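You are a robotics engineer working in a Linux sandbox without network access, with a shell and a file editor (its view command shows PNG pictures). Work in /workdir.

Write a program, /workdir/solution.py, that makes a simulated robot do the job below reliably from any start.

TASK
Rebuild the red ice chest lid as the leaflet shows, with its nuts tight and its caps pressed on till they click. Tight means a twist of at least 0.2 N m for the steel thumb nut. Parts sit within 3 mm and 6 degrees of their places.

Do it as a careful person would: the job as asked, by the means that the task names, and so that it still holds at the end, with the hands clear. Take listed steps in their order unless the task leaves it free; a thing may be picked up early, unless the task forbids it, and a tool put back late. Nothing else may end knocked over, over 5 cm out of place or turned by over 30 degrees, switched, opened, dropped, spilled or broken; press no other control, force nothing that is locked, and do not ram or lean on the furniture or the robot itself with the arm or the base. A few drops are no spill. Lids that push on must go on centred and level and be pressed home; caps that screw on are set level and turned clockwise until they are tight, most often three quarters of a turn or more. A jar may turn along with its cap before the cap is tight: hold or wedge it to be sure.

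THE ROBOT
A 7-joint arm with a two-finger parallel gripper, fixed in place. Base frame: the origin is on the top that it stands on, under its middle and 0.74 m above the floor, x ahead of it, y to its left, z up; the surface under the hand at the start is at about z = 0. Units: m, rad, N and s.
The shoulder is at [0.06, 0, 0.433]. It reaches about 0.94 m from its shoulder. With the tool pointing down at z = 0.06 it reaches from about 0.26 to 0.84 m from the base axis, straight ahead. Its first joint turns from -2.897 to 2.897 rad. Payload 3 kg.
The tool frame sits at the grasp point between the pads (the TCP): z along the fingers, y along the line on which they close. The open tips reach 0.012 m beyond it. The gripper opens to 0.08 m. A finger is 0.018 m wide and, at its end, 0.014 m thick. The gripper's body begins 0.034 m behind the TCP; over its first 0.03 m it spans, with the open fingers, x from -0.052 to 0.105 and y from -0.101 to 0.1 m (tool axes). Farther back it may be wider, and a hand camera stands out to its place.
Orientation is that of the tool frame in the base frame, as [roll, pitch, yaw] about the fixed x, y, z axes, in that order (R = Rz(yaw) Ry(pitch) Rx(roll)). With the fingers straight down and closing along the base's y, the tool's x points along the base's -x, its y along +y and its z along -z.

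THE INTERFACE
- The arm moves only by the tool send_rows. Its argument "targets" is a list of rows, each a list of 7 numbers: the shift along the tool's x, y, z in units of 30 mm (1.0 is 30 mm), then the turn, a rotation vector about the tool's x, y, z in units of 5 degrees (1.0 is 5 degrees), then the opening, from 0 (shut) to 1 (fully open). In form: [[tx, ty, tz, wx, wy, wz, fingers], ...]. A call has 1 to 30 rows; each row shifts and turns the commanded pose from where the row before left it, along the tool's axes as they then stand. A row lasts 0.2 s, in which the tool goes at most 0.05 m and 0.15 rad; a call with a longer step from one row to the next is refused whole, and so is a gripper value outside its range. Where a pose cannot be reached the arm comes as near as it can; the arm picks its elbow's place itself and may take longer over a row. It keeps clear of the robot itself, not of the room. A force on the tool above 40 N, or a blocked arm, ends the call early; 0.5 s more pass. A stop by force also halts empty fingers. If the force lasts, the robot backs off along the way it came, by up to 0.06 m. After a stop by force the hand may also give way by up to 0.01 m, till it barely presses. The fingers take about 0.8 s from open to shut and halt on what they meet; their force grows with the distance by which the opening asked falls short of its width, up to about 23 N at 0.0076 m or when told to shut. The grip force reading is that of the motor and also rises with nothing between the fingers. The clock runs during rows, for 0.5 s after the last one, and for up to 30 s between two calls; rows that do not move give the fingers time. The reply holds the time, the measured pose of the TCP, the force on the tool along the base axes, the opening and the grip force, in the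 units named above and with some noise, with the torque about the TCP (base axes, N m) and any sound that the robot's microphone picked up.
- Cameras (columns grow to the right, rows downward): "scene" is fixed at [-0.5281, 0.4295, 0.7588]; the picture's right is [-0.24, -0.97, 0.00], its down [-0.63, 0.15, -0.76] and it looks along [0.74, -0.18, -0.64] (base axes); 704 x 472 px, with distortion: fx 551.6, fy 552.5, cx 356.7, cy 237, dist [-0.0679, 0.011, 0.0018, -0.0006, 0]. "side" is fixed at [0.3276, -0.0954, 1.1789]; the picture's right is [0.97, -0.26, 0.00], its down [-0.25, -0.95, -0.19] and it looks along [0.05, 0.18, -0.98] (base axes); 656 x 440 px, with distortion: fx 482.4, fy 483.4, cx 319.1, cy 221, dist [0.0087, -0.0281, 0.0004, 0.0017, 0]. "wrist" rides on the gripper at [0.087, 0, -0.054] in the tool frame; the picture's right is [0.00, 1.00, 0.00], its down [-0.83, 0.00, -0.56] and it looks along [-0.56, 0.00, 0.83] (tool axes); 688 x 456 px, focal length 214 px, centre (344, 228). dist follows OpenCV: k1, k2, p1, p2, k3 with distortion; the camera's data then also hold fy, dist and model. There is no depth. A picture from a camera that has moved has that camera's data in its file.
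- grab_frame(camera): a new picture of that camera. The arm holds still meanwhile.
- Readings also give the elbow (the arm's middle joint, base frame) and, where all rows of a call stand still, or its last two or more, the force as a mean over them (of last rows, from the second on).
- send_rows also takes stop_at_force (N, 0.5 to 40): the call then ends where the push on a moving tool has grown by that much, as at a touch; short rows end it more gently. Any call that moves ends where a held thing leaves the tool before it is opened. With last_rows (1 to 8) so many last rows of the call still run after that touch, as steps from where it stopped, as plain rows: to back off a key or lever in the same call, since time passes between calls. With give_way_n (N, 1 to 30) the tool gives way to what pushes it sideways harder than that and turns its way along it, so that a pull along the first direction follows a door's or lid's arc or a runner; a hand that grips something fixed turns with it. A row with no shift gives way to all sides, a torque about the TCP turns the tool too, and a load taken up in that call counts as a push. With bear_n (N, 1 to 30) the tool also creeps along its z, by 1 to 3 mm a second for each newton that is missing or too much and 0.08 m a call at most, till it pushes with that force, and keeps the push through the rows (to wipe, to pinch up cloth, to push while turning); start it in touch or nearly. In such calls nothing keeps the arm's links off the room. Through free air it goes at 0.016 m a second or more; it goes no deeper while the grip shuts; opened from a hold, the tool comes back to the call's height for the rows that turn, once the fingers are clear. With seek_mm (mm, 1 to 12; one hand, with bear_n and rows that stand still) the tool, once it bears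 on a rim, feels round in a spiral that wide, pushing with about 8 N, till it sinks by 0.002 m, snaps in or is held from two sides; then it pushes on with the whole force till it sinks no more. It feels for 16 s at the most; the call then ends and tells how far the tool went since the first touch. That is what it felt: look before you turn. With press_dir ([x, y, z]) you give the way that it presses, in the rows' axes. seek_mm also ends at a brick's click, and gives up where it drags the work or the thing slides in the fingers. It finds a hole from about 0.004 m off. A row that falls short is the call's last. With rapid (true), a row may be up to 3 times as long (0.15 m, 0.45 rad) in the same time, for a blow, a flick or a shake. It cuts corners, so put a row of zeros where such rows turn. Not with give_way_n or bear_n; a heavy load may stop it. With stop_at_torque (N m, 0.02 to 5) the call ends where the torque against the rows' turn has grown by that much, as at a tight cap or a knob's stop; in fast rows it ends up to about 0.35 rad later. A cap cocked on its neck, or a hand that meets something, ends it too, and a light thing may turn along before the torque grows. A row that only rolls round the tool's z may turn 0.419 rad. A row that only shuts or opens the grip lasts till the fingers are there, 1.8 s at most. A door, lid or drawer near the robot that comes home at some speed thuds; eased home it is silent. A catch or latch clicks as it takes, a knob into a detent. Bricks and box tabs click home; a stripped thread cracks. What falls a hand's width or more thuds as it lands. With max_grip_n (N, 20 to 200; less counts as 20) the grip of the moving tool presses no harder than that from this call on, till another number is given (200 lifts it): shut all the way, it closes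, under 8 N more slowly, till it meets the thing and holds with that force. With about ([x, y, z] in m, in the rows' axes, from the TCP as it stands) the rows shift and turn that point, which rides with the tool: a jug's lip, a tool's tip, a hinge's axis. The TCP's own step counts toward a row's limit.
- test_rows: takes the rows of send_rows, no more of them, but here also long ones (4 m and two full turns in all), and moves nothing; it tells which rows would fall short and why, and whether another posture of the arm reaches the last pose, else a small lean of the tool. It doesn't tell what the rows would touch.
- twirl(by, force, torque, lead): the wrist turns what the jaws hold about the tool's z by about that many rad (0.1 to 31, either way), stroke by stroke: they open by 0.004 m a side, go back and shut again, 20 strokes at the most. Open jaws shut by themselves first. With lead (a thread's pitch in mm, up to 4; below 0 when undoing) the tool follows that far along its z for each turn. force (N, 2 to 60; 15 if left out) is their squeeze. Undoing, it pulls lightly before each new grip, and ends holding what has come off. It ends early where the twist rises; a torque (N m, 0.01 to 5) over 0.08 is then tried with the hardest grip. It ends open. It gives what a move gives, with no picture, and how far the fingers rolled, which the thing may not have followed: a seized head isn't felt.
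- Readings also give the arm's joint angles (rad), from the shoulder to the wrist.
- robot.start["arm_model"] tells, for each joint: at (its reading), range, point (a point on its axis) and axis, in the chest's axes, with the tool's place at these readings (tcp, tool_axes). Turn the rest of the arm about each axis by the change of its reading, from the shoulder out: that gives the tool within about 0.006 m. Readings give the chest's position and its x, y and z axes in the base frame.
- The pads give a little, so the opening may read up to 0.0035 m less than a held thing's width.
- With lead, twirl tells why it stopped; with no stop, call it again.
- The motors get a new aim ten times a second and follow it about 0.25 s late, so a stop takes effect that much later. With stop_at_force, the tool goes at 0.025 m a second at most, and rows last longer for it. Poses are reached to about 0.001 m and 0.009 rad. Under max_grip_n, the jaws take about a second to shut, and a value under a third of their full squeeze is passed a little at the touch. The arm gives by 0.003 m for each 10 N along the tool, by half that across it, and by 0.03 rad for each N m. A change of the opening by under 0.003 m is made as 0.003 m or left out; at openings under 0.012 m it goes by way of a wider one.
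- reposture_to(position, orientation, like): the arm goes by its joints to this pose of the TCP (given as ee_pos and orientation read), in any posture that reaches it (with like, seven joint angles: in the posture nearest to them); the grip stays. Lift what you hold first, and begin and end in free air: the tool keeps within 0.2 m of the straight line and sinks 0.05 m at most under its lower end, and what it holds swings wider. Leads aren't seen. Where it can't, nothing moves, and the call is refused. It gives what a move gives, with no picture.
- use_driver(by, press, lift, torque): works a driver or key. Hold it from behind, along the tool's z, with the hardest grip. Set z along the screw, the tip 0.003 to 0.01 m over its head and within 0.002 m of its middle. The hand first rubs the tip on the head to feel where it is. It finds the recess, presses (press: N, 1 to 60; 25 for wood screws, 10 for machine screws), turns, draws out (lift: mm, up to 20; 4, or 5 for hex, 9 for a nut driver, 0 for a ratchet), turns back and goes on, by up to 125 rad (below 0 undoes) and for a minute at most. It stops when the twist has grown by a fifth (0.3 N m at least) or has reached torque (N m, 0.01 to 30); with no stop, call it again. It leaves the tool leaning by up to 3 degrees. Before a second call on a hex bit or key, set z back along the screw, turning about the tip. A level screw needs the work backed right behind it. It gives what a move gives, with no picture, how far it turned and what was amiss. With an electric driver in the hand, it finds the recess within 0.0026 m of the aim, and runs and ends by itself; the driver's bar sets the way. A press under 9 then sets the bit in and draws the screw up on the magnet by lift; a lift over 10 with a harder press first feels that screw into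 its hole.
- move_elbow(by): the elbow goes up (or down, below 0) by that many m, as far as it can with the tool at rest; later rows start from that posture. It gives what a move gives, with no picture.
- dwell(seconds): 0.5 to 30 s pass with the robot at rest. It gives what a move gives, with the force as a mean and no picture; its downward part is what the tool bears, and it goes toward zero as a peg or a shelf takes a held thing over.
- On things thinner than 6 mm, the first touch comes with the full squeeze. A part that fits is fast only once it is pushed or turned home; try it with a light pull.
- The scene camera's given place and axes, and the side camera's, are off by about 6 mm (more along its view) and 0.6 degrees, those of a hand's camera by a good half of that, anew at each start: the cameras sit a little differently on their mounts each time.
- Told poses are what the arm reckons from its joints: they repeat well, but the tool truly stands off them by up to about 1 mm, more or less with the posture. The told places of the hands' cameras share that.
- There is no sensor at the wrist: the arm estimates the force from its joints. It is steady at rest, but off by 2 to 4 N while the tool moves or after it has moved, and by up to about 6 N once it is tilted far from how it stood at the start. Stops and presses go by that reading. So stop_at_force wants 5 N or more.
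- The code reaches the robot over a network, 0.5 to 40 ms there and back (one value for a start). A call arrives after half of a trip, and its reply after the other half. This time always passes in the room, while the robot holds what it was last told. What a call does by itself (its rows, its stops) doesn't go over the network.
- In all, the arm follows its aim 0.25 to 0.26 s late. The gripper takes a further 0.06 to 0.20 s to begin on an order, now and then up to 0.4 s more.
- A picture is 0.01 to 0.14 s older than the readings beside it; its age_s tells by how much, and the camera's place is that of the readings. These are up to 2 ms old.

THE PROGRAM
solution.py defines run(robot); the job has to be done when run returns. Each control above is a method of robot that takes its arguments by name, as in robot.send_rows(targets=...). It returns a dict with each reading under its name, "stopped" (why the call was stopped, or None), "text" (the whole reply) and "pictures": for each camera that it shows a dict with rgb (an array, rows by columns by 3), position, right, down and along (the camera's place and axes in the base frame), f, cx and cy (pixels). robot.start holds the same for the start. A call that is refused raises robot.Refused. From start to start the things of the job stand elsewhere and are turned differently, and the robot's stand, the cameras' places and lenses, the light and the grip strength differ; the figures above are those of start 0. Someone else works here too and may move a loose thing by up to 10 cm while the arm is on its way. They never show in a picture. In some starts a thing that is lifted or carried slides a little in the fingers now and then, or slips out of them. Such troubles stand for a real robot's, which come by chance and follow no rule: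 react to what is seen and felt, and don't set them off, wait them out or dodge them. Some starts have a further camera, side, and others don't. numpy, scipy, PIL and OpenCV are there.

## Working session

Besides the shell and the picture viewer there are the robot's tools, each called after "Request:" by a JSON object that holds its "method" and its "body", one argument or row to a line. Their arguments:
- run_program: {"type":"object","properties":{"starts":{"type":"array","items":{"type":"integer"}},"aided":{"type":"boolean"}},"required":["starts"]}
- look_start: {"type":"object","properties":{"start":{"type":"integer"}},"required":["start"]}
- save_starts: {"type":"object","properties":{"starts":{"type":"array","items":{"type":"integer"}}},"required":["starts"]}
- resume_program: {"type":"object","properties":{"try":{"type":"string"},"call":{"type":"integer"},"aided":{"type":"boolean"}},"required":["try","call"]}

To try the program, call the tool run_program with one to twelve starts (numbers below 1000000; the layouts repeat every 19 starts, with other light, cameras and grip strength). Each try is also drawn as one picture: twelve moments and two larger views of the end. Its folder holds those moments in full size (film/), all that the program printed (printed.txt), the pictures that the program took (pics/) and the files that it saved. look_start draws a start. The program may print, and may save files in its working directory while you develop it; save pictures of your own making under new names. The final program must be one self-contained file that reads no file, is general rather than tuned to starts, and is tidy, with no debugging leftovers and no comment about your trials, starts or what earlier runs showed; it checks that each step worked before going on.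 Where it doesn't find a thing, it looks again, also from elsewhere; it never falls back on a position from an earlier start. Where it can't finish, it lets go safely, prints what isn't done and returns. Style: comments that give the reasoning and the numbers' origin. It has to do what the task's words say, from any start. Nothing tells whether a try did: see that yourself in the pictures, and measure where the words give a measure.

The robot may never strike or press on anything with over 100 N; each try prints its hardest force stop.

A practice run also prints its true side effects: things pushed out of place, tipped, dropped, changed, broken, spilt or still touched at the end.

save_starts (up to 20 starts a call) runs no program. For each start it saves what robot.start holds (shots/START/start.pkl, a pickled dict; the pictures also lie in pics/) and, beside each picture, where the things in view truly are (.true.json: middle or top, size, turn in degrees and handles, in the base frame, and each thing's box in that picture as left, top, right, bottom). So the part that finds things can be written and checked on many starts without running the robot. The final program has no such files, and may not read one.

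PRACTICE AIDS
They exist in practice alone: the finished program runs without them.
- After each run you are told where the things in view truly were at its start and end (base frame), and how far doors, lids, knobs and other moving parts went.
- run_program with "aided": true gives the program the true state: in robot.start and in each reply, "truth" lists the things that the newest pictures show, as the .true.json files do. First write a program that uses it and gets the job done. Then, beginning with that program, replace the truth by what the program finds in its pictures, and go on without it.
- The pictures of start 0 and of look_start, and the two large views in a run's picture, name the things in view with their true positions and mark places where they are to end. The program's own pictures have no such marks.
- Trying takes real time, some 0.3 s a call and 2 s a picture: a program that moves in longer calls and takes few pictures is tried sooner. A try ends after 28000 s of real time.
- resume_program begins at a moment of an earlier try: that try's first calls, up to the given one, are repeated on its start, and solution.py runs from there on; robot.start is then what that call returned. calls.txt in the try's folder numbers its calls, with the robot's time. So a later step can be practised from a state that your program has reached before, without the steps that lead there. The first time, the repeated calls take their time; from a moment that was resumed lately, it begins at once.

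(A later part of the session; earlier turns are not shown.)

```bash
cd /workdir; cat dev/src/30_shapes.py dev/src/40_vision.py
```

```text
# ---------------------------------------------------------------------------
# The things of the job. Sizes are measured in the hand camera's pictures.
# ---------------------------------------------------------------------------

def oblong(left, right, near, far):
    return np.array([(left, near), (right, near), (right, far), (left, far)], float)


def centred(width, length, x=0.0):
    return oblong(x - width / 2, x + width / 2, -length / 2, length / 2)


def circle(radius, x=0.0, y=0.0, sides=24):
    """A polygon whose sides touch the circle."""
    angles = np.arange(sides) * 2 * np.pi / sides
    return np.c_[np.cos(angles), np.sin(angles)] * radius / np.cos(np.pi / sides) + (x, y)


def along_outline(outline, z, spacing, corner=0.0):
    """Rows of (point, tangent, outward normal) along a counter-clockwise outline, and their sides."""
    rows, sides = [], []
    for side, (a, b) in enumerate(zip(outline, np.roll(outline, -1, 0))):
        length, (tx, ty) = np.linalg.norm(b - a) - 2 * corner, unit(b - a)
        count = max(1, round(length / spacing))
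        for place in corner + (np.arange(count) + 0.5) / count * length:
            rows.append([(a[0] + tx * place, a[1] + ty * place, z), (tx, ty, 0), (ty, -tx, 0)])
            sides.append(side)
    return np.array(rows), np.array(sides)


class Solid:
    """A convex outline drawn out from z = low to z = high in a frame."""

    def __init__(self, outline, low, high, frame=np.eye(4), spacing=2 * MM):
        count, up = len(outline), np.array([0, 0, 1.0])
        way = unit(np.roll(outline, -1, 0) - outline)
        normals = np.vstack([np.c_[way[:, 1], -way[:, 0], np.zeros(count)], -up, up])
        offsets = np.r_[(normals[:count, :2] * outline).sum(1), -low, high]
        rows, faces, creases = [], [], []
        for z, lid in ((low, count), (high, count + 1)):
            rim, sides = along_outline(outline, z, spacing)
            rows += list(rim)
            faces += [(side, lid) for side in sides]
            creases += [True] * len(rim)
        # Upright edges count only where they bound the picture: a drum has no others.
        steps = max(1, round((high - low) / spacing))
        for side, z in product(range(count), low + (np.arange(steps) + 0.5) / steps * (high - low)):
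            before = (side - 1) % count
            rows.append([(*outline[side], z), up, unit(normals[side] + normals[before])])
            faces.append((before, side))
            creases.append(False)
        self.rows, self.faces, self.creases = np.array(rows) @ frame[:3, :3].T, np.array(faces), np.array(creases)
        self.rows[:, 0] += frame[:3, 3]
        self.normals = normals @ frame[:3, :3].T
        self.offsets = offsets + self.normals @ frame[:3, 3]
        self.corners = carry(frame, [(*corner, z) for corner in outline for z in (low, high)])

    def box(self, pose=np.eye(4), pad=0.0):
        return Box(self.corners.min(0), self.corners.max(0), pose, pad)

    def edges(self, eye):
        facing = (self.normals @ eye > self.offsets)[self.faces].sum(1)
        return self.rows[(facing == 1) | ((facing == 2) & self.creases)]

    def covers(self, eye, points):
        """Whether each point lies in this solid, or behind it as seen from the eye."""
        inside = self.offsets + 0.1 * MM - points @ self.normals.T
        rate = (eye - points) @ self.normals.T
        reach = inside / np.where(np.abs(rate) < 1e-12, 1e-12, rate)
        return np.where(rate < 0, reach, 0).max(1).clip(0) < np.where(rate >= 0, reach, 1).min(1)


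class Cushion(Solid):
    """A block whose edges are rounded off. Only its outline in a picture is sharp."""

    def __init__(self, width, length, height, rounding=3.6 * MM):
        super().__init__(centred(width, length), 0, height, spacing=3 * MM)
        self.rounding = rounding
        inner = np.array([width, length, height]) / 2 - rounding
        off_corners = (np.abs((self.rows[:, 0] - (0, 0, height / 2)) * self.rows[:, 1]) < inner).all(1)
        self.rows, self.faces = self.rows[off_corners], self.faces[off_corners]
        self.rows[:, 2] = self.normals[self.faces].sum(1)
        self.rows[:, 0] -= rounding * self.rows[:, 2]

    def edges(self, eye):
        inner_faces = self.normals @ eye > self.offsets - self.rounding
        rows = self.rows[inner_faces[self.faces].sum(1) == 1]
        outward = unit(np.cross(rows[:, 1], rows[:, 0] - eye))
        rows[:, 2] = outward * np.sign((outward * rows[:, 2]).sum(1, keepdims=True))
        rows[:, 0] += self.rounding * rows[:, 2]
        return rows


class Shape:
    """Solids, and marks such as holes on their upper faces. The origin is on the underside."""

    def __init__(self, solids, marks=()):
        self.solids = solids
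        self.marks = np.concatenate([np.empty((0, 3, 3)), *marks])
        self.corners = np.vstack([np.empty((0, 3))] + [solid.corners for solid in solids])
        self.radius, self.height = np.linalg.norm(self.corners[:, :2], axis=1).max(), self.corners[:, 2].max()

    def edges(self, eye):
        """Rows of (point, tangent, outward normal) for all that shows from the eye."""
        rows = [self.marks]
        for solid in self.solids:
            shown = solid.edges(eye)
            for other in self.solids:
                if other is not solid:
                    shown = shown[~other.covers(eye, shown[:, 0])]
            rows.append(shown)
        return np.concatenate(rows)

    @cached_property
    def spheres(self):
        """Rows of (x, y, z, radius) that line the underside and each solid's edges, 16 mm apart at most."""
        rows = []
        for box in (solid.box() for solid in self.solids):
            inner = np.maximum(box.half - 3.5 * MM, 0)
            centres = lattice(*[np.linspace(-half, half, 1 + int(np.ceil(half / 0.008))) for half in inner])
            on_edge, centres = (np.abs(centres) == inner).sum(1) > 1, carry(box.frame, centres)
            rows += [(*centre, 4 * MM) for centre in centres[on_edge | (centres[:, 2] < 5 * MM)]]
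        return np.array(sorted(rows, key=lambda row: (row[0] // 0.04, row[1])))


def holes(z, *circles):
    return [along_outline(circle(*(np.array(hole) * MM), sides=12), z * MM, 1)[0] for hole in circles]


def block(left, right, near, far, low, high, spacing=2):
    return Solid(oblong(left, right, near, far) * MM, low * MM, high * MM, spacing=spacing * MM)


def drum(radius, low, high, frame=np.eye(4)):
    return Solid(circle(radius * MM), low * MM, high * MM, frame)


# The shell's frame: on the table under its middle, x along it and y toward its hinge side.
DECK = 26 * MM
POCKET_FLOOR = 8 * MM
STUD_TOP = 43 * MM
POCKETS = [(-88.5 * MM, 92 * MM), (-29.5 * MM, 66 * MM), (29.5 * MM, 66 * MM), (88.5 * MM, 92 * MM)]  # x, length
POCKET_WIDTH = 43 * MM
STUDS = np.array([(-85, 77), (85, 77), (0, -77)]) * MM
POSTS = lattice((-129, 129), (-32, 32)) * MM
RIM = along_outline(centred(292 * MM, 192 * MM), DECK, 6 * MM, corner=15 * MM)[0]
POCKET_RIMS = [along_outline(centred(POCKET_WIDTH, length, x), DECK, 6 * MM, corner=4 * MM)[0] * [[1], [1], [-1]]
               for x, length in POCKETS]
SHELL_SIZE = np.array([148 * MM, 98 * MM, DECK])

KNUCKLE = shift(0, 25 * MM, 6 * MM) @ turn(y=np.pi / 2)
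MOUNTING_HOLES = holes(8, (3.85, 0, 0), (2.9, -18, 0), (2.9, 18, 0))
SHAPES = {
    "long foam": Shape([Cushion(41.4 * MM, 90.4 * MM, 30.5 * MM)]),
    "short foam": Shape([Cushion(41.4 * MM, 64.4 * MM, 30.5 * MM)]),
    "hinge": Shape([block(-25, 25, -13, 20, 0, 8), drum(6, -25, -11.5, KNUCKLE), drum(6, 11.5, 25, KNUCKLE)],
                   MOUNTING_HOLES),
    "latch": Shape([block(-26, 26, -24, 13, 0, 8), block(-12.5, 12.5, -29, -24, 0, 10),
                    block(-12.5, 12.5, -35, -24, 10, 15)], MOUNTING_HOLES),
    "nut": Shape([drum(12, 7, 18), drum(9, 0, 7)], holes(18, (3.5, 0, 0))),
    "liner": Shape([block(-141, 141, -47, 47, 0, 4, 6), block(-115.5, 115.5, -52.7, 52.7, 0, 14.6, 6),
                    block(-35, 35, -8.7, 8.7, 14.6, 31, 4)], holes(4, *[(3.8, *post / MM) for post in POSTS])),
    "leaflet": Shape([block(-210, 210, 0, 193, 0, 2, 50)]),   # its foot
    "cap": Shape([drum(8.75, 0, 17)]),
    # For carrying: the bare shell, built round its two middle pockets, and the finished lid.
    "shell": Shape([block(-148, 148, 33, 98, 0, 26), block(-148, 148, -98, -33, 0, 26), block(-8, 8, -33, 33, 0, 26),
                    block(-148, -51, -33, 33, 0, 26), block(51, 148, -33, 33, 0, 26)]
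                   + [block(x - 3, x + 3, y - 3, y + 3, 26, 43) for x, y in np.vstack([STUDS, POSTS]) / MM]),
    "lid": Shape([block(-148, 148, -98, 98, 0, 26), block(-141, 141, -53, 53, 26, 41), block(-35, 35, -8.7, 8.7, 41, 57),
                  block(-110, 110, 64, 108, 26, 38), block(-26, 26, -112, -64, 26, 41)]
                 + [block(x - 12, x + 12, y - 12, y + 12, 34, 52) for x, y in STUDS / MM]
                 + [block(x - 9, x + 9, y - 9, y + 9, 30, 47) for x, y in POSTS / MM]),
}
WHOLE = ("shell", "lid")
NEEDED = {"long foam": 2, "short foam": 2, "hinge": 2, "latch": 1, "nut": 3, "liner": 1, "cap": 4}
# Kinds that may be taken for each other from afar, the large ones first.
RIVALS = (("liner",), ("long foam", "short foam"), ("hinge", "latch"), ("nut", "cap"))
# The turn after which a part looks the same.
PERIOD = {"long foam": np.pi, "short foam": np.pi, "hinge": 2 * np.pi, "latch": 2 * np.pi, "liner": np.pi,
          "nut": 0, "cap": 0, "shell": 2 * np.pi, "lid": 2 * np.pi}
# The heights at which a part shows its footprint. Steel sides mirror the wood: only tops count.
LEVELS = {"long foam": (0.003, 0.029), "short foam": (0.003, 0.029), "hinge": (0.002, 0.008), "latch": (0.008,),
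          "liner": (0.001, 0.014), "leaflet": (0.002,), "nut": (0.018,), "cap": (0.004, 0.017)}


@dataclass(eq=False)
class Part:
    kind: str
    pose: np.ndarray
    merit: float = 0.0   # how well it matched its pattern from afar; 1 once it was checked from close by

    @property
    def shape(self):
        return SHAPES[self.kind]

    @property
    def spheres(self):
        return np.c_[carry(self.pose, self.shape.spheres[:, :3]), self.shape.spheres[:, 3]]

    def box(self, pad=0.0):
        return Box(self.shape.corners.min(0), self.shape.corners.max(0), self.pose, pad)

    def boxes(self, pad=0.0):
        return [solid.box(self.pose, pad) for solid in self.shape.solids]

    def within(self, frame):
        """The same part, given that its pose is one in this frame."""
        return Part(self.kind, frame @ self.pose, self.merit)

# ---------------------------------------------------------------------------
# Seeing: pictures, and the fit of a shape's edges to them.
# ---------------------------------------------------------------------------

class Camera:
    """A lens at a pose whose axes are the picture's right, its down and the line of sight."""

    def __init__(self, picture):
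        self.pose = shift(*picture["position"])
        axes = np.stack([picture["right"], picture["down"], picture["along"]], 1)
        self.pose[:3, :3] = Rotation.from_matrix(axes).as_matrix()
        self.focal = np.array([picture["f"], picture.get("fy", picture["f"])], float)
        self.centre = np.array([picture["cx"], picture["cy"]], float)
        self.dist = np.array(picture.get("dist", np.zeros(5)), float)
        self.size = np.array(picture["rgb"].shape[1::-1])

    @property
    def eye(self):
        return self.pose[:3, 3]

    def project(self, points, pose=None):
        """Pixels of points; those behind the lens or far off its axis land outside the picture."""
        pose = self.pose if pose is None else pose
        local = (points - pose[:3, 3]) @ pose[:3, :3]
        flat = local[..., :2] / np.maximum(local[..., 2:], 1e-4)
        if self.dist.any():
            (k1, k2, p1, p2, k3), x, y = self.dist, flat[..., 0], flat[..., 1]
            r2 = np.minimum(x * x + y * y, 4.0)
            radial = 1 + r2 * (k1 + r2 * (k2 + r2 * k3))
            flat = np.stack([x * radial + 2 * p1 * x * y + p2 * (r2 + 2 * x * x),
                             y * radial + 2 * p2 * x * y + p1 * (r2 + 2 * y * y)], -1)
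        return np.clip(flat * self.focal + self.centre, -3000, 3000)

    def meets(self, pixels, z):
        """Where the pixels' rays meet the level z; far away if they point upward."""
        flat = cv2.undistortPoints(((pixels - self.centre) / self.focal).reshape(-1, 1, 2), np.eye(3), self.dist)
        rays = np.c_[flat[:, 0], np.ones(len(flat))].reshape(*pixels.shape[:-1], 3) @ self.pose[:3, :3].T
        return self.eye + rays * (z - self.eye[2]) / np.minimum(rays[..., 2:], -1e-3)


def sample(image, pixels, outside=0):
    """An image's values at pixels given as rows x columns x 2."""
    return cv2.remap(image, pixels.astype(np.float32), None, cv2.INTER_LINEAR, borderValue=[outside] * 3)


def paint(mask, pixels, value):
    """Fill the convex hull of the pixels, to a sixteenth of a pixel."""
    cv2.fillConvexPoly(mask, cv2.convexHull(np.rint(pixels * 16).astype(np.int32)), value, shift=4)


def past_hand(camera, opening):
    """The mask of pixels that look past the hand; `camera` stands in the tool frame.

    The outlines are those of the fingers and of the body's lower edge, 2 mm larger all round.
    """
    mask = np.ones(camera.size[::-1], np.uint8)
    for side in (-1, 1):
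        pad = lattice((-11, 11), (-2, 16), (14, -8))
        root = np.vstack([pad[pad[:, 2] < 0], lattice((-14, 14), (0, 30), (-36,))])
        for corners in (pad, root):
            paint(mask, camera.project((corners * MM + (0, opening / 2, 0)) * (1, side, 1)), 0)
    mask[int(camera.project(np.array([22 * MM, 0, -32 * MM]))[1]):] = 0
    return mask


class View(Camera):
    """A picture with its camera. `clear` marks the pixels that may be used, `screens` what is held.

    `doubt` is how far off it may show a place: 6 mm and 0.6 degrees at a metre, if uncalibrated.
    """

    def __init__(self, picture, mount=np.eye(4), clear=None, doubt=0.017, screens=()):
        super().__init__(picture)
        self.told, self.doubt, self.screens = self.pose, doubt, screens
        self.pose = self.told @ mount
        self.rgb = picture["rgb"].astype(np.float32)
        self.clear = np.ones(self.rgb.shape[:2], np.uint8) if clear is None else clear

    def shows(self, points, boxes=(), border=3):
        """Whether each point is in the picture, neither behind the hand nor behind a box."""
        clear = cv2.erode(self.clear, np.ones((2 * border + 1,) * 2, np.uint8), borderValue=0)
        shown = sample(clear, self.project(points)[None])[0] > 0
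        for box in (*boxes, *self.screens):
            shown &= ~box.hides(self.eye, points)
        return shown

    def table_mask(self, screens):
        """The usable pixels whose rays reach the table's level without meeting a box."""
        columns, rows = np.meshgrid(*[np.arange(2, size, 4) for size in self.size])
        ground = self.meets(np.stack([columns, rows], -1), 0)
        hidden = np.any([box.hides(self.eye, ground) for box in (*screens, *self.screens)], 0).astype(np.uint8)
        return self.clear * (cv2.resize(hidden * 255, tuple(self.size.tolist())) < 40)

    @cached_property
    def tones(self):
        return np.log(cv2.GaussianBlur(self.rgb, (0, 0), 0.7) + 3)

    @property
    def redness(self):
        """About 0.7 on the wooden table, lit or shaded, and 0.1 on the parts."""
        return self.tones[..., 0] - self.tones[..., 1]

    @property
    def blueness(self):
        return self.tones[..., 2] - self.tones[..., 0]


class EdgeFit:
    """Moves a pose until the edges of a shape lie on edges in the pictures.

    `edges(view, pose)` gives rows of (point, tangent, outward normal) in the thing's own frame.
    `spread` tells for each of the six ways to move (about `pivot`) how far off the pose may be.
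    With `bright`, the thing is known to be brighter than what lies outward of its edges.
    """

    STEP = 0.25  # pixels between the samples across an edge

    def __init__(self, views, edges, pose, spread, bright=False, pivot=None):
        self.views, self.edges, self.bright = views, edges, bright
        self.free = np.flatnonzero(spread)
        self.spread = np.array(spread, float)[self.free]
        self.pivot = pose if pivot is None else pivot
        self.rest = inverse(self.pivot) @ pose
        self.change = np.zeros(len(self.free))   # in units of the spread
        self.support, self.count, self.matches = 0.0, 0, []
        self.doubt = self.spread.copy()
        self.search()
        for _ in range(3):
            self.refine()
        self.pose = self.moved(self.change)

    def moved(self, change):
        six = np.zeros(6)
        six[self.free] = change * self.spread
        return self.pivot @ nudge(six) @ self.rest

    def linearise(self, view):
        """Edge points, their pixels and normals there, and how the free moves shift them."""
        pose = self.moved(self.change)
        rows = self.edges(view, pose)
        points = rows[:, 0]
        pixels = view.project(carry(pose, points))
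        along, outward = (view.project(carry(pose, points + rows[:, k] * 0.2 * MM)) - pixels for k in (1, 2))
        normals = unit(along[:, ::-1] * (1, -1))
        normals *= np.where((normals * outward).sum(1) < 0, -1, 1)[:, None]
        shifts = [((view.project(carry(self.moved(self.change + 0.01 * way), points)) - pixels) * normals).sum(1)
                  for way in np.eye(len(self.free))]
        return points, pixels, normals, np.stack(shifts, 1) / 0.01

    def strengths(self, view, pixels, normals, reach):
        """How clear an edge is (0 to 1) at each offset, up to `reach` pixels, along each normal."""
        offsets = np.arange(-reach - 2, reach + 2.01, self.STEP)
        line = pixels[:, None] + offsets[:, None] * normals[:, None]
        along = (normals[:, ::-1] * (1, -1))[:, None]
        profile = sum(sample(view.rgb, line + k * along) for k in (-1.5, -0.5, 0.5, 1.5)) / 4
        slope = gaussian_filter1d(profile, 0.6 / self.STEP, axis=1, order=1) / self.STEP
        slope = np.maximum(-slope[..., 1], 0) * 1.7 if self.bright else np.linalg.norm(slope, axis=-1)
        cut = int(2 / self.STEP)
        # Grain and wood texture give 2 to 4 grey levels a pixel, a part's outline 10 and more.
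        return (slope / (slope + 10))[:, cut:-cut]

    def search(self):
        """Try a grid over the three freest moves, so that the fit starts on the right edges."""
        found = [(view, *self.linearise(view)[1:]) for view in self.views]
        found = [item for item in found if len(item[1])]
        if not found:
            return
        effect = np.percentile(np.abs(np.vstack([item[3] for item in found])), 90, axis=0)
        counts = np.where(effect >= np.sort(effect)[-3:][0], np.clip(np.ceil(effect), 1, 10), 0).astype(int)
        grid = lattice(*[np.arange(-count, count + 1) / max(count, 1) for count in counts])
        blur = max(0.5, (effect / np.maximum(counts, 1))[counts > 0].max() / 2)
        score = np.zeros(len(grid))
        for view, pixels, normals, shifts in found:
            reach = int(min(effect.sum() + 3, 60))
            strength = gaussian_filter1d(self.strengths(view, pixels, normals, reach), blur / self.STEP, axis=1)
            index = np.rint((grid @ shifts.T + reach) / self.STEP).astype(int).clip(0, strength.shape[1] - 1)
            score += strength[np.arange(len(pixels)), index].sum(1)
        self.change = grid[np.argmax(score * (1 - 0.02 * (grid ** 2).sum(1)))]

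    def refine(self, reach=2):
        """Match each point with the clearest edge near it and solve for the least robust error."""
        self.matches, parts = [], []
        for view in self.views:
            points, pixels, normals, shifts = self.linearise(view)
            if not len(points):
                continue
            strength = self.strengths(view, pixels, normals, reach)
            peak, rows = strength[:, 1:-1].argmax(1) + 1, np.arange(len(points))
            before, best, after = (strength[rows, peak + k] for k in (-1, 0, 1))
            weight = np.where((best >= before) & (best >= after) & (best > 0.2), best, 0)
            between = np.clip(0.5 * (before - after) / np.minimum(before - 2 * best + after, -1e-9), -1, 1)
            offsets = (peak + between) * self.STEP - reach
            parts.append((shifts, offsets, weight))
            good = weight > 0
            self.matches.append((view, points[good], (pixels + offsets[:, None] * normals)[good], normals[good]))
        if not parts:
            self.support, self.count = 0.0, 0
            return
        shifts, offsets, weight = (np.concatenate(column) for column in zip(*parts))
        step = np.zeros(len(self.free))
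        for _ in range(6):
            trust = weight / (1 + ((offsets - shifts @ step) / 0.6) ** 2)
            normal = shifts.T @ (shifts * trust[:, None]) + np.eye(len(step))
            step = np.linalg.solve(normal, shifts.T @ (trust * offsets) - self.change)
        self.change = self.change + step
        self.doubt = np.sqrt(np.diag(np.linalg.inv(normal))) * self.spread
        self.count = int(((weight > 0) & (np.abs(offsets - shifts @ step) < 0.8)).sum())
        self.support = self.count / len(offsets)


def calibrate(matches, mount, shell):
    """The hand camera's true place on its mount, and the shell's pose, from matched edges.

    Views from several sides part the two; the deck's known height fixes the scale.
    """
    def errors(x):
        moved, pose = nudge(x[:6] * MM), shell @ level(*x[6:] * MM)
        misses = [((view.project(carry(pose, points), view.told @ moved) - pixels) * normals).sum(1)
                  for view, points, pixels, normals in matches]
        return np.concatenate(misses + [x[:3] / 8, x[3:6] / 12])  # twice the mount's stated errors

    first = np.r_[mount[:3, 3], Rotation.from_matrix(mount[:3, :3]).as_rotvec(), 0, 0, 0] / MM
    x = least_squares(errors, first, loss="soft_l1", f_scale=0.3, diff_step=None, max_nfev=25).x
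    return nudge(x[:6] * MM), shell @ level(*x[6:] * MM)


def contrast(image):
    """Local contrast, clipped so that no one bright thing outweighs a pattern."""
    return np.clip(image - cv2.GaussianBlur(image, (0, 0), 5), -0.15, 0.15)


def shell_guesses(views, cell=4 * MM):
    """Likely poses of the shell, the best first: its pale deck and darker pockets seen from above."""
    xs = np.arange(-0.9, 0.9, cell)
    ground = np.stack([*np.meshgrid(xs, xs), np.full((len(xs),) * 2, DECK)], -1)
    maps = []
    for view in views:
        pixels = view.project(ground)
        seen = cv2.erode(sample(view.clear, pixels), np.ones((9, 9), np.uint8))
        maps.append(contrast(np.log(sample(view.rgb, pixels)[..., 1] + 4)) * seen)
    u, v = np.meshgrid(*[np.arange(-0.2, 0.2 + cell / 2, cell)] * 2)
    found = []
    for yaw in np.arange(0, 180, 3) * DEG:
        x, y = np.abs(u * np.cos(yaw) + v * np.sin(yaw)), np.abs(v * np.cos(yaw) - u * np.sin(yaw))
        pattern = ((x < SHELL_SIZE[0]) & (y < SHELL_SIZE[1])).astype(np.float32)
        for middle, length in POCKETS:
            pattern[(np.abs(x - middle) < POCKET_WIDTH / 2) & (y < length / 2)] = 0.6
        pattern = contrast(pattern)
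        score = sum(np.maximum(cv2.filter2D(image, -1, pattern), 0) for image in maps) / (pattern ** 2).sum()
        for _ in range(3):
            _, best, _, (column, row) = cv2.minMaxLoc(score)
            found.append((best, level(xs[column], xs[row], yaw)))
            cv2.circle(score, (column, row), 12, 0, -1)
    guesses = []
    for _, pose in sorted(found, key=lambda item: -item[0]):
        if all(apart(pose, other) > 0.05 for other in guesses):
            guesses.append(pose)
    return guesses
```

```bash
cd /workdir; cat dev/src/45_finding.py dev/src/50_bench.py
```

```text
class Plan:
    """A stretch of table seen from above, merged from several views.

    Each view is thrown onto the levels of a part's top and bottom. What is not wood on both, in
    most views, is a footprint; gloss and knots in the wood move from view to view and drop out.
    """

    CELL = 2 * MM

    def __init__(self, views, frame, low, high, deck_colour, screens):
        """`screens` are boxes that may stand between the cameras and the table."""
        self.views, self.frame, self.low, self.deck_colour = views, frame, np.array(low), deck_colour
        x, y = np.meshgrid(*[np.arange(a, b, self.CELL) for a, b in zip(low, high)])
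        self.ground = carry(frame, np.stack([x, y, 0 * x], -1))
        self.free = np.ones(x.shape, np.uint8)
        self.masks, self.weights = [view.table_mask(screens) for view in views], []
        for view in views:   # near and steep views count most
            distance = np.linalg.norm(self.ground - view.eye, axis=-1)
            self.weights.append((view.eye[2] / distance ** 2) ** 2 * (distance < 0.55))

    def exclude(self, box):
        paint(self.free, (carry(inverse(self.frame), box.corners())[:, :2] - self.low) / self.CELL, 0)

    def merge(self, images, levels):
        """The weighted mean over the views of the least value on the levels; 0.25 where unseen."""
        total, weight = 0.25e-3, 1e-3
        for view, image, mask, share in zip(self.views, images, self.masks, self.weights):
            pixels = [view.project(self.ground + (0, 0, z)) for z in levels]
            share = share * np.min([sample(mask, place) for place in pixels], 0)
            total = total + share * np.min([sample(image, place) for place in pixels], 0)
            weight = weight + share
        return (total / weight).astype(np.float32)

    def footprints(self, kind):
        red, green, blue = self.deck_colour
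        if "foam" in kind:   # log(blue / red) lies 0.6 above the deck's on foam, and below it on wood
            likeness = [(view.blueness - np.log(blue / red) - 0.1) / 0.2 for view in self.views]
        else:                # log(red / green) lies 0.3 (gloss) to 0.6 above the deck's on wood
            likeness = [(np.log(red / green) + 0.28 - view.redness) / 0.16 for view in self.views]
        return self.merge([np.clip(image, 0, 1).astype(np.float32) for image in likeness], LEVELS[kind])

    def pattern(self, kind, yaw):
        """A footprint (sum 1) with a 6 mm ring round it (sum -1)."""
        shape = SHAPES[kind]
        half = int(shape.radius / self.CELL) + 6
        fine = np.zeros((4 * (2 * half + 1),) * 2, np.uint8)
        for solid in shape.solids:
            paint(fine, 4 * (carry(turn(z=yaw), solid.corners)[:, :2] / self.CELL + half) + 1.5, 1)
        ring = cv2.dilate(fine, cv2.getStructuringElement(cv2.MORPH_ELLIPSE, (25, 25))) - fine
        inside, ring = (cv2.resize(image.astype(np.float32), None, fx=0.25, fy=0.25, interpolation=cv2.INTER_AREA)
                        for image in (fine, ring))
        return inside / inside.sum() - ring / ring.sum()

    def match(self, kind, yaws):
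        """For each cell the best score of the kind's pattern, and its turn."""
        image = self.footprints(kind) * self.free
        scores = np.array([cv2.filter2D(image, -1, self.pattern(kind, yaw), borderType=cv2.BORDER_REPLICATE)
                           for yaw in yaws])
        return scores.max(0), yaws[scores.argmax(0)]

    def best(self, kind, scores, yaws):
        cell = np.unravel_index((scores * self.free).argmax(), scores.shape)
        x, y = self.low + np.array(cell[::-1]) * self.CELL
        return Part(kind, self.frame @ level(x, y, yaws[cell]), scores[cell] * self.free[cell])

    def parts(self):
        """All that looks like a part. Large ones go first, as a small pattern also fits their corners."""
        found = []
        for rivals in RIVALS:
            step = (3 if rivals == ("liner",) else 7.5) * DEG
            matches = {kind: self.match(kind, np.arange(0, PERIOD[kind] + 0.01, step)) for kind in rivals}
            while True:
                part = max((self.best(kind, *matches[kind]) for kind in rivals), key=lambda part: part.merit)
                if part.merit < 0.42:   # real parts score 0.55 to 0.9
                    break
                found.append(part)
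                self.exclude(part.box(3 * MM))
        return found


# ---------------------------------------------------------------------------
# What stands where, and the looks that find it out.
# ---------------------------------------------------------------------------

LEAFLET_LEAN = turn(x=60 * DEG)
LEAFLET_SIZE = (0.21, 0.306)   # half its width, and its length up the slope


class Bench:
    """The state of the workplace. Its frame is the nest's, with y pointing away from the robot."""

    CELL = 5 * MM
    LINE = np.arange(-0.9, 0.9, CELL)   # the cells' places along either axis

    def __init__(self):
        self.frame = None
        self.nest = None       # the shell's pose between its cleats
        self.shell = None
        self.leaflet = None    # the middle of its lower edge
        self.wood = None       # the cells that have been seen as bare table
        self.bounds = None     # how far the table has been seen to reach: right, near, far
        self.loose = []        # parts on the table
        self.mounted = []      # parts on the shell, with poses in the shell's frame
        self.held = None       # the part in the hand, with its pose in the tool frame
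        self.phantoms = []     # what looked like a part from afar, but not from close by
        self.reserved = []     # boxes round places that are to stay free

    def discard(self, part):
        self.loose.remove(part)
        self.phantoms.append(part)

    def leave(self, part):
        """Note that a part now lies on the table."""
        if part.kind in WHOLE:
            self.shell = part.pose
        else:
            self.loose.append(part)

    def settle(self, shell, views, paleness):
        """Begin the bench anew from the shell's pose."""
        self.nest = self.shell = self.frame = shell
        if carry(inverse(shell), [(*AXIS, 0)])[0, 1] > 0:
            self.frame = shell @ turn(z=np.pi)
        self.wood = None
        self.see_table(views, paleness)

    def wood_in(self, view, paleness):
        """The cells that a view shows as wood, which is much redder than the pale things."""
        x, y = np.meshgrid(self.LINE, self.LINE)
        pixels = view.project(carry(self.frame, np.stack([x, y, 0 * x], -1)))
        wood = sample(view.redness * view.clear, pixels) > paleness + 0.28
        return binary_erosion(wood, iterations=1 + int(view.doubt / self.CELL))

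    def see_table(self, views, paleness):
        """Extend the table's known bounds by the rows and columns that hold 10 cm of wood."""
        self.wood = np.any([self.wood_in(view, paleness) for view in views]
                           + [self.wood] * (self.wood is not None), 0)
        self.bounds = []
        for axis, side in ((0, 1), (1, -1), (1, 1)):
            lacking = (self.wood.sum(axis) * self.CELL < 0.1) & (side * self.LINE > 0.3)
            self.bounds.append(side * np.abs(self.LINE[lacking]).min(initial=0.9))

    def is_table(self, points):
        """For each set of points, whether all are over the table and most have been seen bare."""
        local = carry(inverse(self.frame), points)[..., :2]
        bare = sample(self.wood.astype(np.float32), (local - self.LINE[0]) / self.CELL)
        return (bare.mean(-1) > 0.6) & (local[..., 1].min(-1) > self.bounds[1] + 0.01)

    def furniture(self):
        """What the arm keeps off besides the job: walls, leaflets and the neighbouring job.

        Walls stand where the table ends, behind and to the right. Until the leaflet
        has been seen it may be 8 cm along and 3 cm across from its place behind the nest. The
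        neighbouring job fills the table from 0.4 m left of the nest's middle on.
        """
        right, _, far = self.bounds
        behind, (half, length) = self.frame @ shift(y=0.236), LEAFLET_SIZE
        stand, along, across = (behind, 0.08, 0.03) if self.leaflet is None else (self.leaflet, 0, 0)
        return [Box((-half - along, 0, -0.2), (half + along, length, across), stand @ LEAFLET_LEAN, 8 * MM),
                Box((-0.8, 0, -0.2), (-0.29, length, 0.015), behind @ LEAFLET_LEAN),
                Box((-1.2, -0.15, 0), (-0.4, 0.3, 0.045), self.frame),
                Box((-1.2, -0.15, 0), (-0.46, 0.3, 0.2), self.frame),
                Box((-2, far, 0), (2, 2, 2), self.frame, 5 * MM),
                Box((right, -2, 0), (2, 2, 2), self.frame, 5 * MM)]

    def cleats(self):
        """The four strips of the nest, 12 mm high."""
        ends = [((-45, 99, 0), (45, 114, 12)), ((149, -38, 0), (164, 38, 12))]
        return [Box(np.array(low) * MM, np.array(high) * MM, self.nest @ turn(z=yaw))
                for (low, high), yaw in product(ends, (0, np.pi))]

    def shell_boxes(self):
        """The shell's body, its studs and posts, and what is mounted on it."""
        boxes = [Box(SHELL_SIZE * (-1, -1, 0), SHELL_SIZE, self.shell)]
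        boxes += [Box((*xy, DECK), (*xy, STUD_TOP - 3 * MM), self.shell, 3 * MM) for xy in (*STUDS, *POSTS)]
        return boxes + self.mounted_boxes(self.shell)

    def mounted_boxes(self, shell, pad=0.0):
        return [box for part in self.mounted for box in part.within(shell).boxes(pad)]

    def obstacles(self, *but):
        """All that stands in the hand's way, but for what it holds and the parts named."""
        if self.shell is None:
            return []
        lifted = any(part and part.kind in WHOLE for part in (self.held, *but))
        loose = [part.box(2 * MM) for part in self.loose if part not in but]
        return self.furniture() + self.cleats() + ([] if lifted else self.shell_boxes()) + loose

    def shell_edges(self, view, pose):
        """The deck's rim and the rims of its empty pockets, as far as they show."""
        rows = np.concatenate([RIM] + POCKET_RIMS)
        return rows[view.shows(carry(pose, rows[:, 0]), STAND + self.mounted_boxes(pose, 2 * MM))]

    def shell_in(self, view, near):
        """The shell's pose as one close view shows it round a point, or None.

        It includes the play of the arm's joints in that posture, so it suits the next move only.
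        """
        fit = EdgeFit([view], self.shell_edges, self.shell, (2.5 * MM, 2.5 * MM, 0.5 * MM, 0, 0, 1 * DEG),
                      bright=True, pivot=shift(*near))
        note("shell", round(fit.support, 2), fit.count, fit.change * fit.spread / MM, fit.doubt / MM)
        return shift(z=-fit.pose[2, 3]) @ fit.pose if fit.support > 0.7 and fit.count > 15 else None

    def find_leaflet(self, views, deck_colour):
        """Place the leaflet by its footprint, then more closely by the edges of its white sheet."""
        plan = Plan(views, self.frame, (-0.34, 0.16), (0.32, 0.46), deck_colour, STAND)
        found = plan.best("leaflet", *plan.match("leaflet", np.arange(-6, 7) * DEG))
        half, length = LEAFLET_SIZE
        rows = along_outline(oblong(-half, half, 0, length), 0, 0.012)[0] @ LEAFLET_LEAN[:3, :3].T
        rows = rows[rows[:, 0, 2] < 0.12]
        near = [view for view in views if apart(view.pose, found.pose) < 0.5]
        fit = EdgeFit(near, lambda view, pose: rows[view.shows(carry(pose, rows[:, 0]), STAND)],
                      found.pose, (0.04, 0.005, 0, 0, 0, 1.5 * DEG), bright=True)
        if fit.count > 30 and apart(fit.pose, self.frame @ shift(y=0.236)) < 0.1:
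            self.leaflet = fit.pose
        found.pose, found.merit = fit.pose, fit.support
        return found

    def parts_in(self, views, deck_colour, low=None, high=None):
        """The parts that the views show on the table, or on a stretch of it."""
        right, near, far = self.bounds
        low = np.maximum((-0.39, near), (-1, -1) if low is None else low)
        high = np.minimum((right, far), (1, 1) if high is None else high)
        shell = self.shell_boxes()[:1] + self.mounted_boxes(self.shell)
        plan = Plan(views, self.frame, low, high, deck_colour, STAND + self.furniture() + shell)
        for box in self.cleats() + shell:
            plan.exclude(box)
        parts = plan.parts()
        for part, phantom in product(parts, self.phantoms):
            if apart(part.pose, phantom.pose) < 8 * MM:
                part.merit /= 2
        return parts


class Eyes:
    """Aims the hand camera and keeps the bench up to date."""

    def __init__(self, arm, bench):
        self.arm, self.bench = arm, bench
        self.lens = Camera(arm.robot.start["pictures"]["wrist"])   # in the tool frame
        self.lens.pose = inverse(arm.pose) @ self.lens.pose
        self.mount = np.eye(4)
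        self.deck_colour = np.array([125.0, 110.0, 90.0])   # beige; measured once the shell is found

    @property
    def paleness(self):
        return np.log(self.deck_colour[0] / self.deck_colour[1])

    def snap(self):
        picture = self.arm.robot.grab_frame(camera="wrist")["pictures"]["wrist"]
        screens = self.bench.held.within(self.arm.pose).boxes(3 * MM) if self.bench.held else []
        return View(picture, self.mount, past_hand(self.lens, self.arm.opening), 0.0, screens)

    def aims(self, target, distances, tilts=(0, 20, -20, 40), rows=(130, 210)):
        """Tool poses that show the target in the picture's middle column, from all sides."""
        poses = []
        for distance, tilt, row, yaw in product(distances, tilts, rows, np.arange(0, 360, 30)):
            ray = self.lens.pose[:3, :3] @ unit(np.array([0, (row - self.lens.centre[1]) / self.lens.focal[1], 1]))
            poses.append(shift(*target) @ turn(z=yaw * DEG) @ DOWN @ turn(y=tilt * DEG)
                         @ shift(*-(self.lens.eye + distance * ray)))
        return np.array(poses)

    def sharpness(self, poses, points):
        """For each tool pose and each point on a level face, the pixels to a millimetre; 0 if unseen."""
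        clear = cv2.erode(past_hand(self.lens, self.arm.opening), np.ones((25, 25), np.uint8), borderValue=0)
        local = carry(np.linalg.inv(poses), points)
        seen = sample(clear, self.lens.project(local)) > 0
        eyes = carry(poses, [self.lens.eye])[:, 0]
        for box in STAND + (self.bench.furniture() if self.bench.shell is not None else []):
            seen &= ~box.hides(eyes[:, None], points)
        distance = np.linalg.norm(points - eyes[:, None], axis=-1)
        steep = np.maximum(eyes[:, None, 2] - points[:, 2], 0) / distance
        return seen * self.lens.focal[0] * MM / distance * np.sqrt(steep)

    def look(self, poses, worth):
        """Take a picture from the worthiest of the poses that the arm can take with 12 mm to spare."""
        boxes = [Box(-box.half, box.half, box.frame, box.pad + 0.012) for box in self.bench.obstacles()]
        usable = (worth > 0) & (self.arm.hand_gap(poses, self.arm.opening, boxes, self.arm.load) > 6 * MM)
        order = [i for i in np.argsort(-worth) if usable[i]]
        for first in range(0, min(len(order), 320), 16):
            batch = order[first:first + 16]
            postures, costs = self.arm.postures(poses[batch][:, None], self.arm.opening, boxes, self.arm.load)
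            gain = worth[batch] / worth[order[0]] - 0.15 * costs
            for k in [k for k in np.argsort(-gain) if np.isfinite(costs[k])][:3]:
                try:
                    self.arm.travel(poses[batch[k]], postures[k])
                except Trouble:
                    if self.arm.dropped:
                        raise
                    continue
                return self.snap()
        return None

    def look_anew(self, target, points, distance, before):
        """A picture of the points round a target, from another side than the views `before`."""
        poses = self.aims(target, (distance, distance + 0.04))
        worth = np.minimum(self.sharpness(poses, points), 1.2).mean(1)
        for view in before:
            turned = wrap(np.array([heading(pose) for pose in poses]) - heading(self.tool_of(view)))
            worth *= np.clip(np.abs(turned), 0.1, 1.3)
        return self.look(poses, worth)

    def look_round(self, target, points, distances):
        """Pictures of the points round a target, each from another side."""
        views = []
        for distance in distances:
            views += filter(None, [self.look_anew(target, points, distance, views)])
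        return views

    def tool_of(self, view):
        return view.told @ inverse(self.lens.pose)

    # -- the shell --

    def find_shell(self):
        """Guess from the first pictures; where that misleads, add some from high above and guess again."""
        pictures = self.arm.robot.start["pictures"]
        views = [View(picture, clear=past_hand(self.lens, WIDE) if camera == "wrist" else None)
                 for camera, picture in pictures.items()]
        inward = np.append(AXIS + unit(self.arm.pose[:2, 3] - AXIS) * 0.33, 0.38)
        for again in range(3):
            for guess in shell_guesses(views)[:1 + again]:
                if self.study_shell(guess, views):
                    return
            for yaw in np.arange(again * 45, 360, 90) * DEG:
                poses = np.array([shift(*inward) @ turn(z=yaw + more) @ DOWN for more in (0, 0.3, -0.3)])
                views += filter(None, [self.look(poses, np.ones(3))])
        raise Trouble("the lid shell was not found")

    def study_shell(self, guess, views):
        """Look at the shell from five sides, which also calibrates the camera's mount."""
        bench, matches, close, taken = self.bench, [], [], []
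        bench.settle(guess, views, self.paleness)
        rims = np.concatenate([RIM] + POCKET_RIMS)[::4, 0]
        for distance in (0.26, 0.17, 0.15, 0.17, 0.15):
            view = self.look_anew((*bench.shell[:2, 3], DECK), carry(bench.shell, rims), distance, taken)
            if view is None:
                continue
            taken.append(view)
            # Before the first calibration the camera's distance is uncertain too: try three.
            starts = [(0, (8 * MM, 8 * MM, 4 * MM, 0.005, 0.005, 2 * DEG))] if matches else [
                (z, (0.025, 0.025, 4 * MM, 0.005, 0.005, 5 * DEG)) for z in (-7 * MM, 0, 7 * MM)]
            fit = max((EdgeFit([view], bench.shell_edges, shift(z=z) @ bench.shell, spread, bright=True)
                       for z, spread in starts), key=lambda fit: fit.support)
            note("study", round(fit.support, 2), fit.count)
            if fit.support < 0.7 or fit.count < 60:
                views.append(view)
                if not matches:
                    return False
                continue
            matches += fit.matches
            close.append(view)
            self.mount, bench.shell = calibrate(matches, self.mount, bench.shell)
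            for view in close:
                view.pose = view.told @ self.mount
            bench.settle(bench.shell, views + close, self.paleness)
        if len(close) < 3:
            return False
        bench.nest = bench.shell = self.hinge_side_out(close)
        self.views = close
        ribs = carry(bench.shell, lattice((-0.059, 0, 0.059), np.linspace(-0.06, 0.06, 7), (DECK,)))
        self.deck_colour = np.median([colour for view in close for colour in
                                      sample(view.rgb, view.project(ribs)[None])[0][view.shows(ribs, STAND)]], axis=0)
        return True

    def hinge_side_out(self, views):
        """Turn the shell's frame half round if its studs and pins stand where plain deck should be."""
        patch = lattice(np.arange(-5, 6) * MM, np.arange(-5, 6) * MM, (DECK,))
        marks = [(x + pin, y, 0) for (x, y), pin in product(STUDS, (-18 * MM, 0, 18 * MM))]
        roughness = []
        for pose in (self.bench.shell, self.bench.shell @ turn(z=np.pi)):
            patches = [(view, carry(pose, patch + mark)) for view, mark in product(views, marks)]
            greens = [sample(view.rgb, view.project(points)[None])[0, :, 1] for view, points in patches
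                      if view.shows(points, STAND).all()]
            roughness.append(np.median([green.std() / green.mean() for green in greens] or [0]))
        return self.bench.shell @ turn(z=np.pi * (roughness[1] > roughness[0]))

    def follow_shell(self):
        """Measure the shell anew from two sides: work on it shifts it, and so may other people."""
        bench, views = self.bench, []
        for distances, doubts in (((0.17, 0.17), (4 * MM, 20 * MM)), ((0.28, 0.28), (20 * MM,))):
            views += self.look_round((*bench.shell[:2, 3], DECK), carry(bench.shell, RIM[::4, 0]), distances)
            guesses = [bench.shell] if len(doubts) > 1 else [
                guess @ turn(z=np.pi * (guess[:, 0] @ bench.shell[:, 0] < 0)) for guess in shell_guesses(views)[:3]]
            for guess, doubt in product(guesses, doubts):
                fit = EdgeFit(views, bench.shell_edges, guess, (doubt, doubt, 0, 0, 0, doubt / 0.15), bright=True)
                note("follow", round(fit.support, 2), fit.count, (inverse(bench.shell) @ fit.pose)[:2, 3] / MM, heading(inverse(bench.shell) @ fit.pose) / DEG)
                if fit.support > 0.7 and fit.count > 60:
                    bench.shell = fit.pose
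                    return views
        raise Trouble("the shell was not found again")

    # -- the table --

    def table_points(self, cell):
        """Points of the table, between the neighbouring job and the walls, that the arm might reach."""
        right, near, far = self.bench.bounds
        points = carry(self.bench.frame, lattice(np.arange(-0.36, right - 0.02, cell),
                                                 np.arange(near + 0.02, far - 0.02, cell), (0.01,)))
        taken = np.any([box.distance(points) < 0 for box in STAND + self.bench.furniture() + self.bench.shell_boxes()], 0)
        return points[~taken & (np.linalg.norm(points[:, :2] - AXIS, axis=1) < 0.95)]

    def cover(self, views, enough=0.5):
        """Add pictures until they show all of the table with `enough` pixels to a millimetre."""
        points = self.table_points(0.04)
        poses = np.concatenate([self.aims(target, (0.3,), (0, -20, 30), (170,))[k % 2::2]
                                for k, target in enumerate(self.table_points(0.12))])
        poses = poses[self.arm.hand_gap(poses, self.arm.opening, self.bench.obstacles()) > 0.02]
        covers, wanted = self.sharpness(poses, points) > enough, np.ones(len(points), bool)
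        while len(views) < 24:
            for view in views:
                wanted &= self.sharpness(self.tool_of(view)[None], points)[0] < 0.95 * enough
            worth = (covers & wanted).sum(1).astype(float)
            view = self.look(poses, worth * (worth >= 2))
            if view is None:
                break
            views.append(view)
            self.bench.see_table([view], self.paleness)

    def survey(self, views):
        """List all loose parts. Once the leaflet is placed, more of the table is known to be open."""
        self.cover(views)
        if self.bench.leaflet is None:
            self.bench.find_leaflet(views, self.deck_colour)
            self.cover(views)
        self.bench.loose = self.bench.parts_in(views, self.deck_colour)
        note("survey", len(views), [(p.kind, p.pose[:2, 3].round(3).tolist(), round(float(p.merit), 2)) for p in self.bench.loose])

    def search(self, place, radius=0.13):
        """List anew the parts round a place; by default as far as someone may have moved one."""
        bench, points = self.bench, self.table_points(0.02)
        points = points[np.linalg.norm(points[:, :2] - place[:2], axis=1) < radius]
        views = self.look_round((*place[:2], 0), points, (0.22, 0.22, 0.18))
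        middle = carry(inverse(bench.frame), [place])[0, :2]
        found = bench.parts_in(views, self.deck_colour, middle - radius - 0.16, middle + radius + 0.16)

        def near(part):
            return np.linalg.norm(part.pose[:2, 3] - place[:2]) < radius

        bench.loose = [part for part in bench.loose if not near(part)] + [part for part in found if near(part)]
        note("search", place, len(views), [(p.kind, p.pose[:2, 3].round(3).tolist(), round(float(p.merit), 2)) for p in found if near(p)])
```

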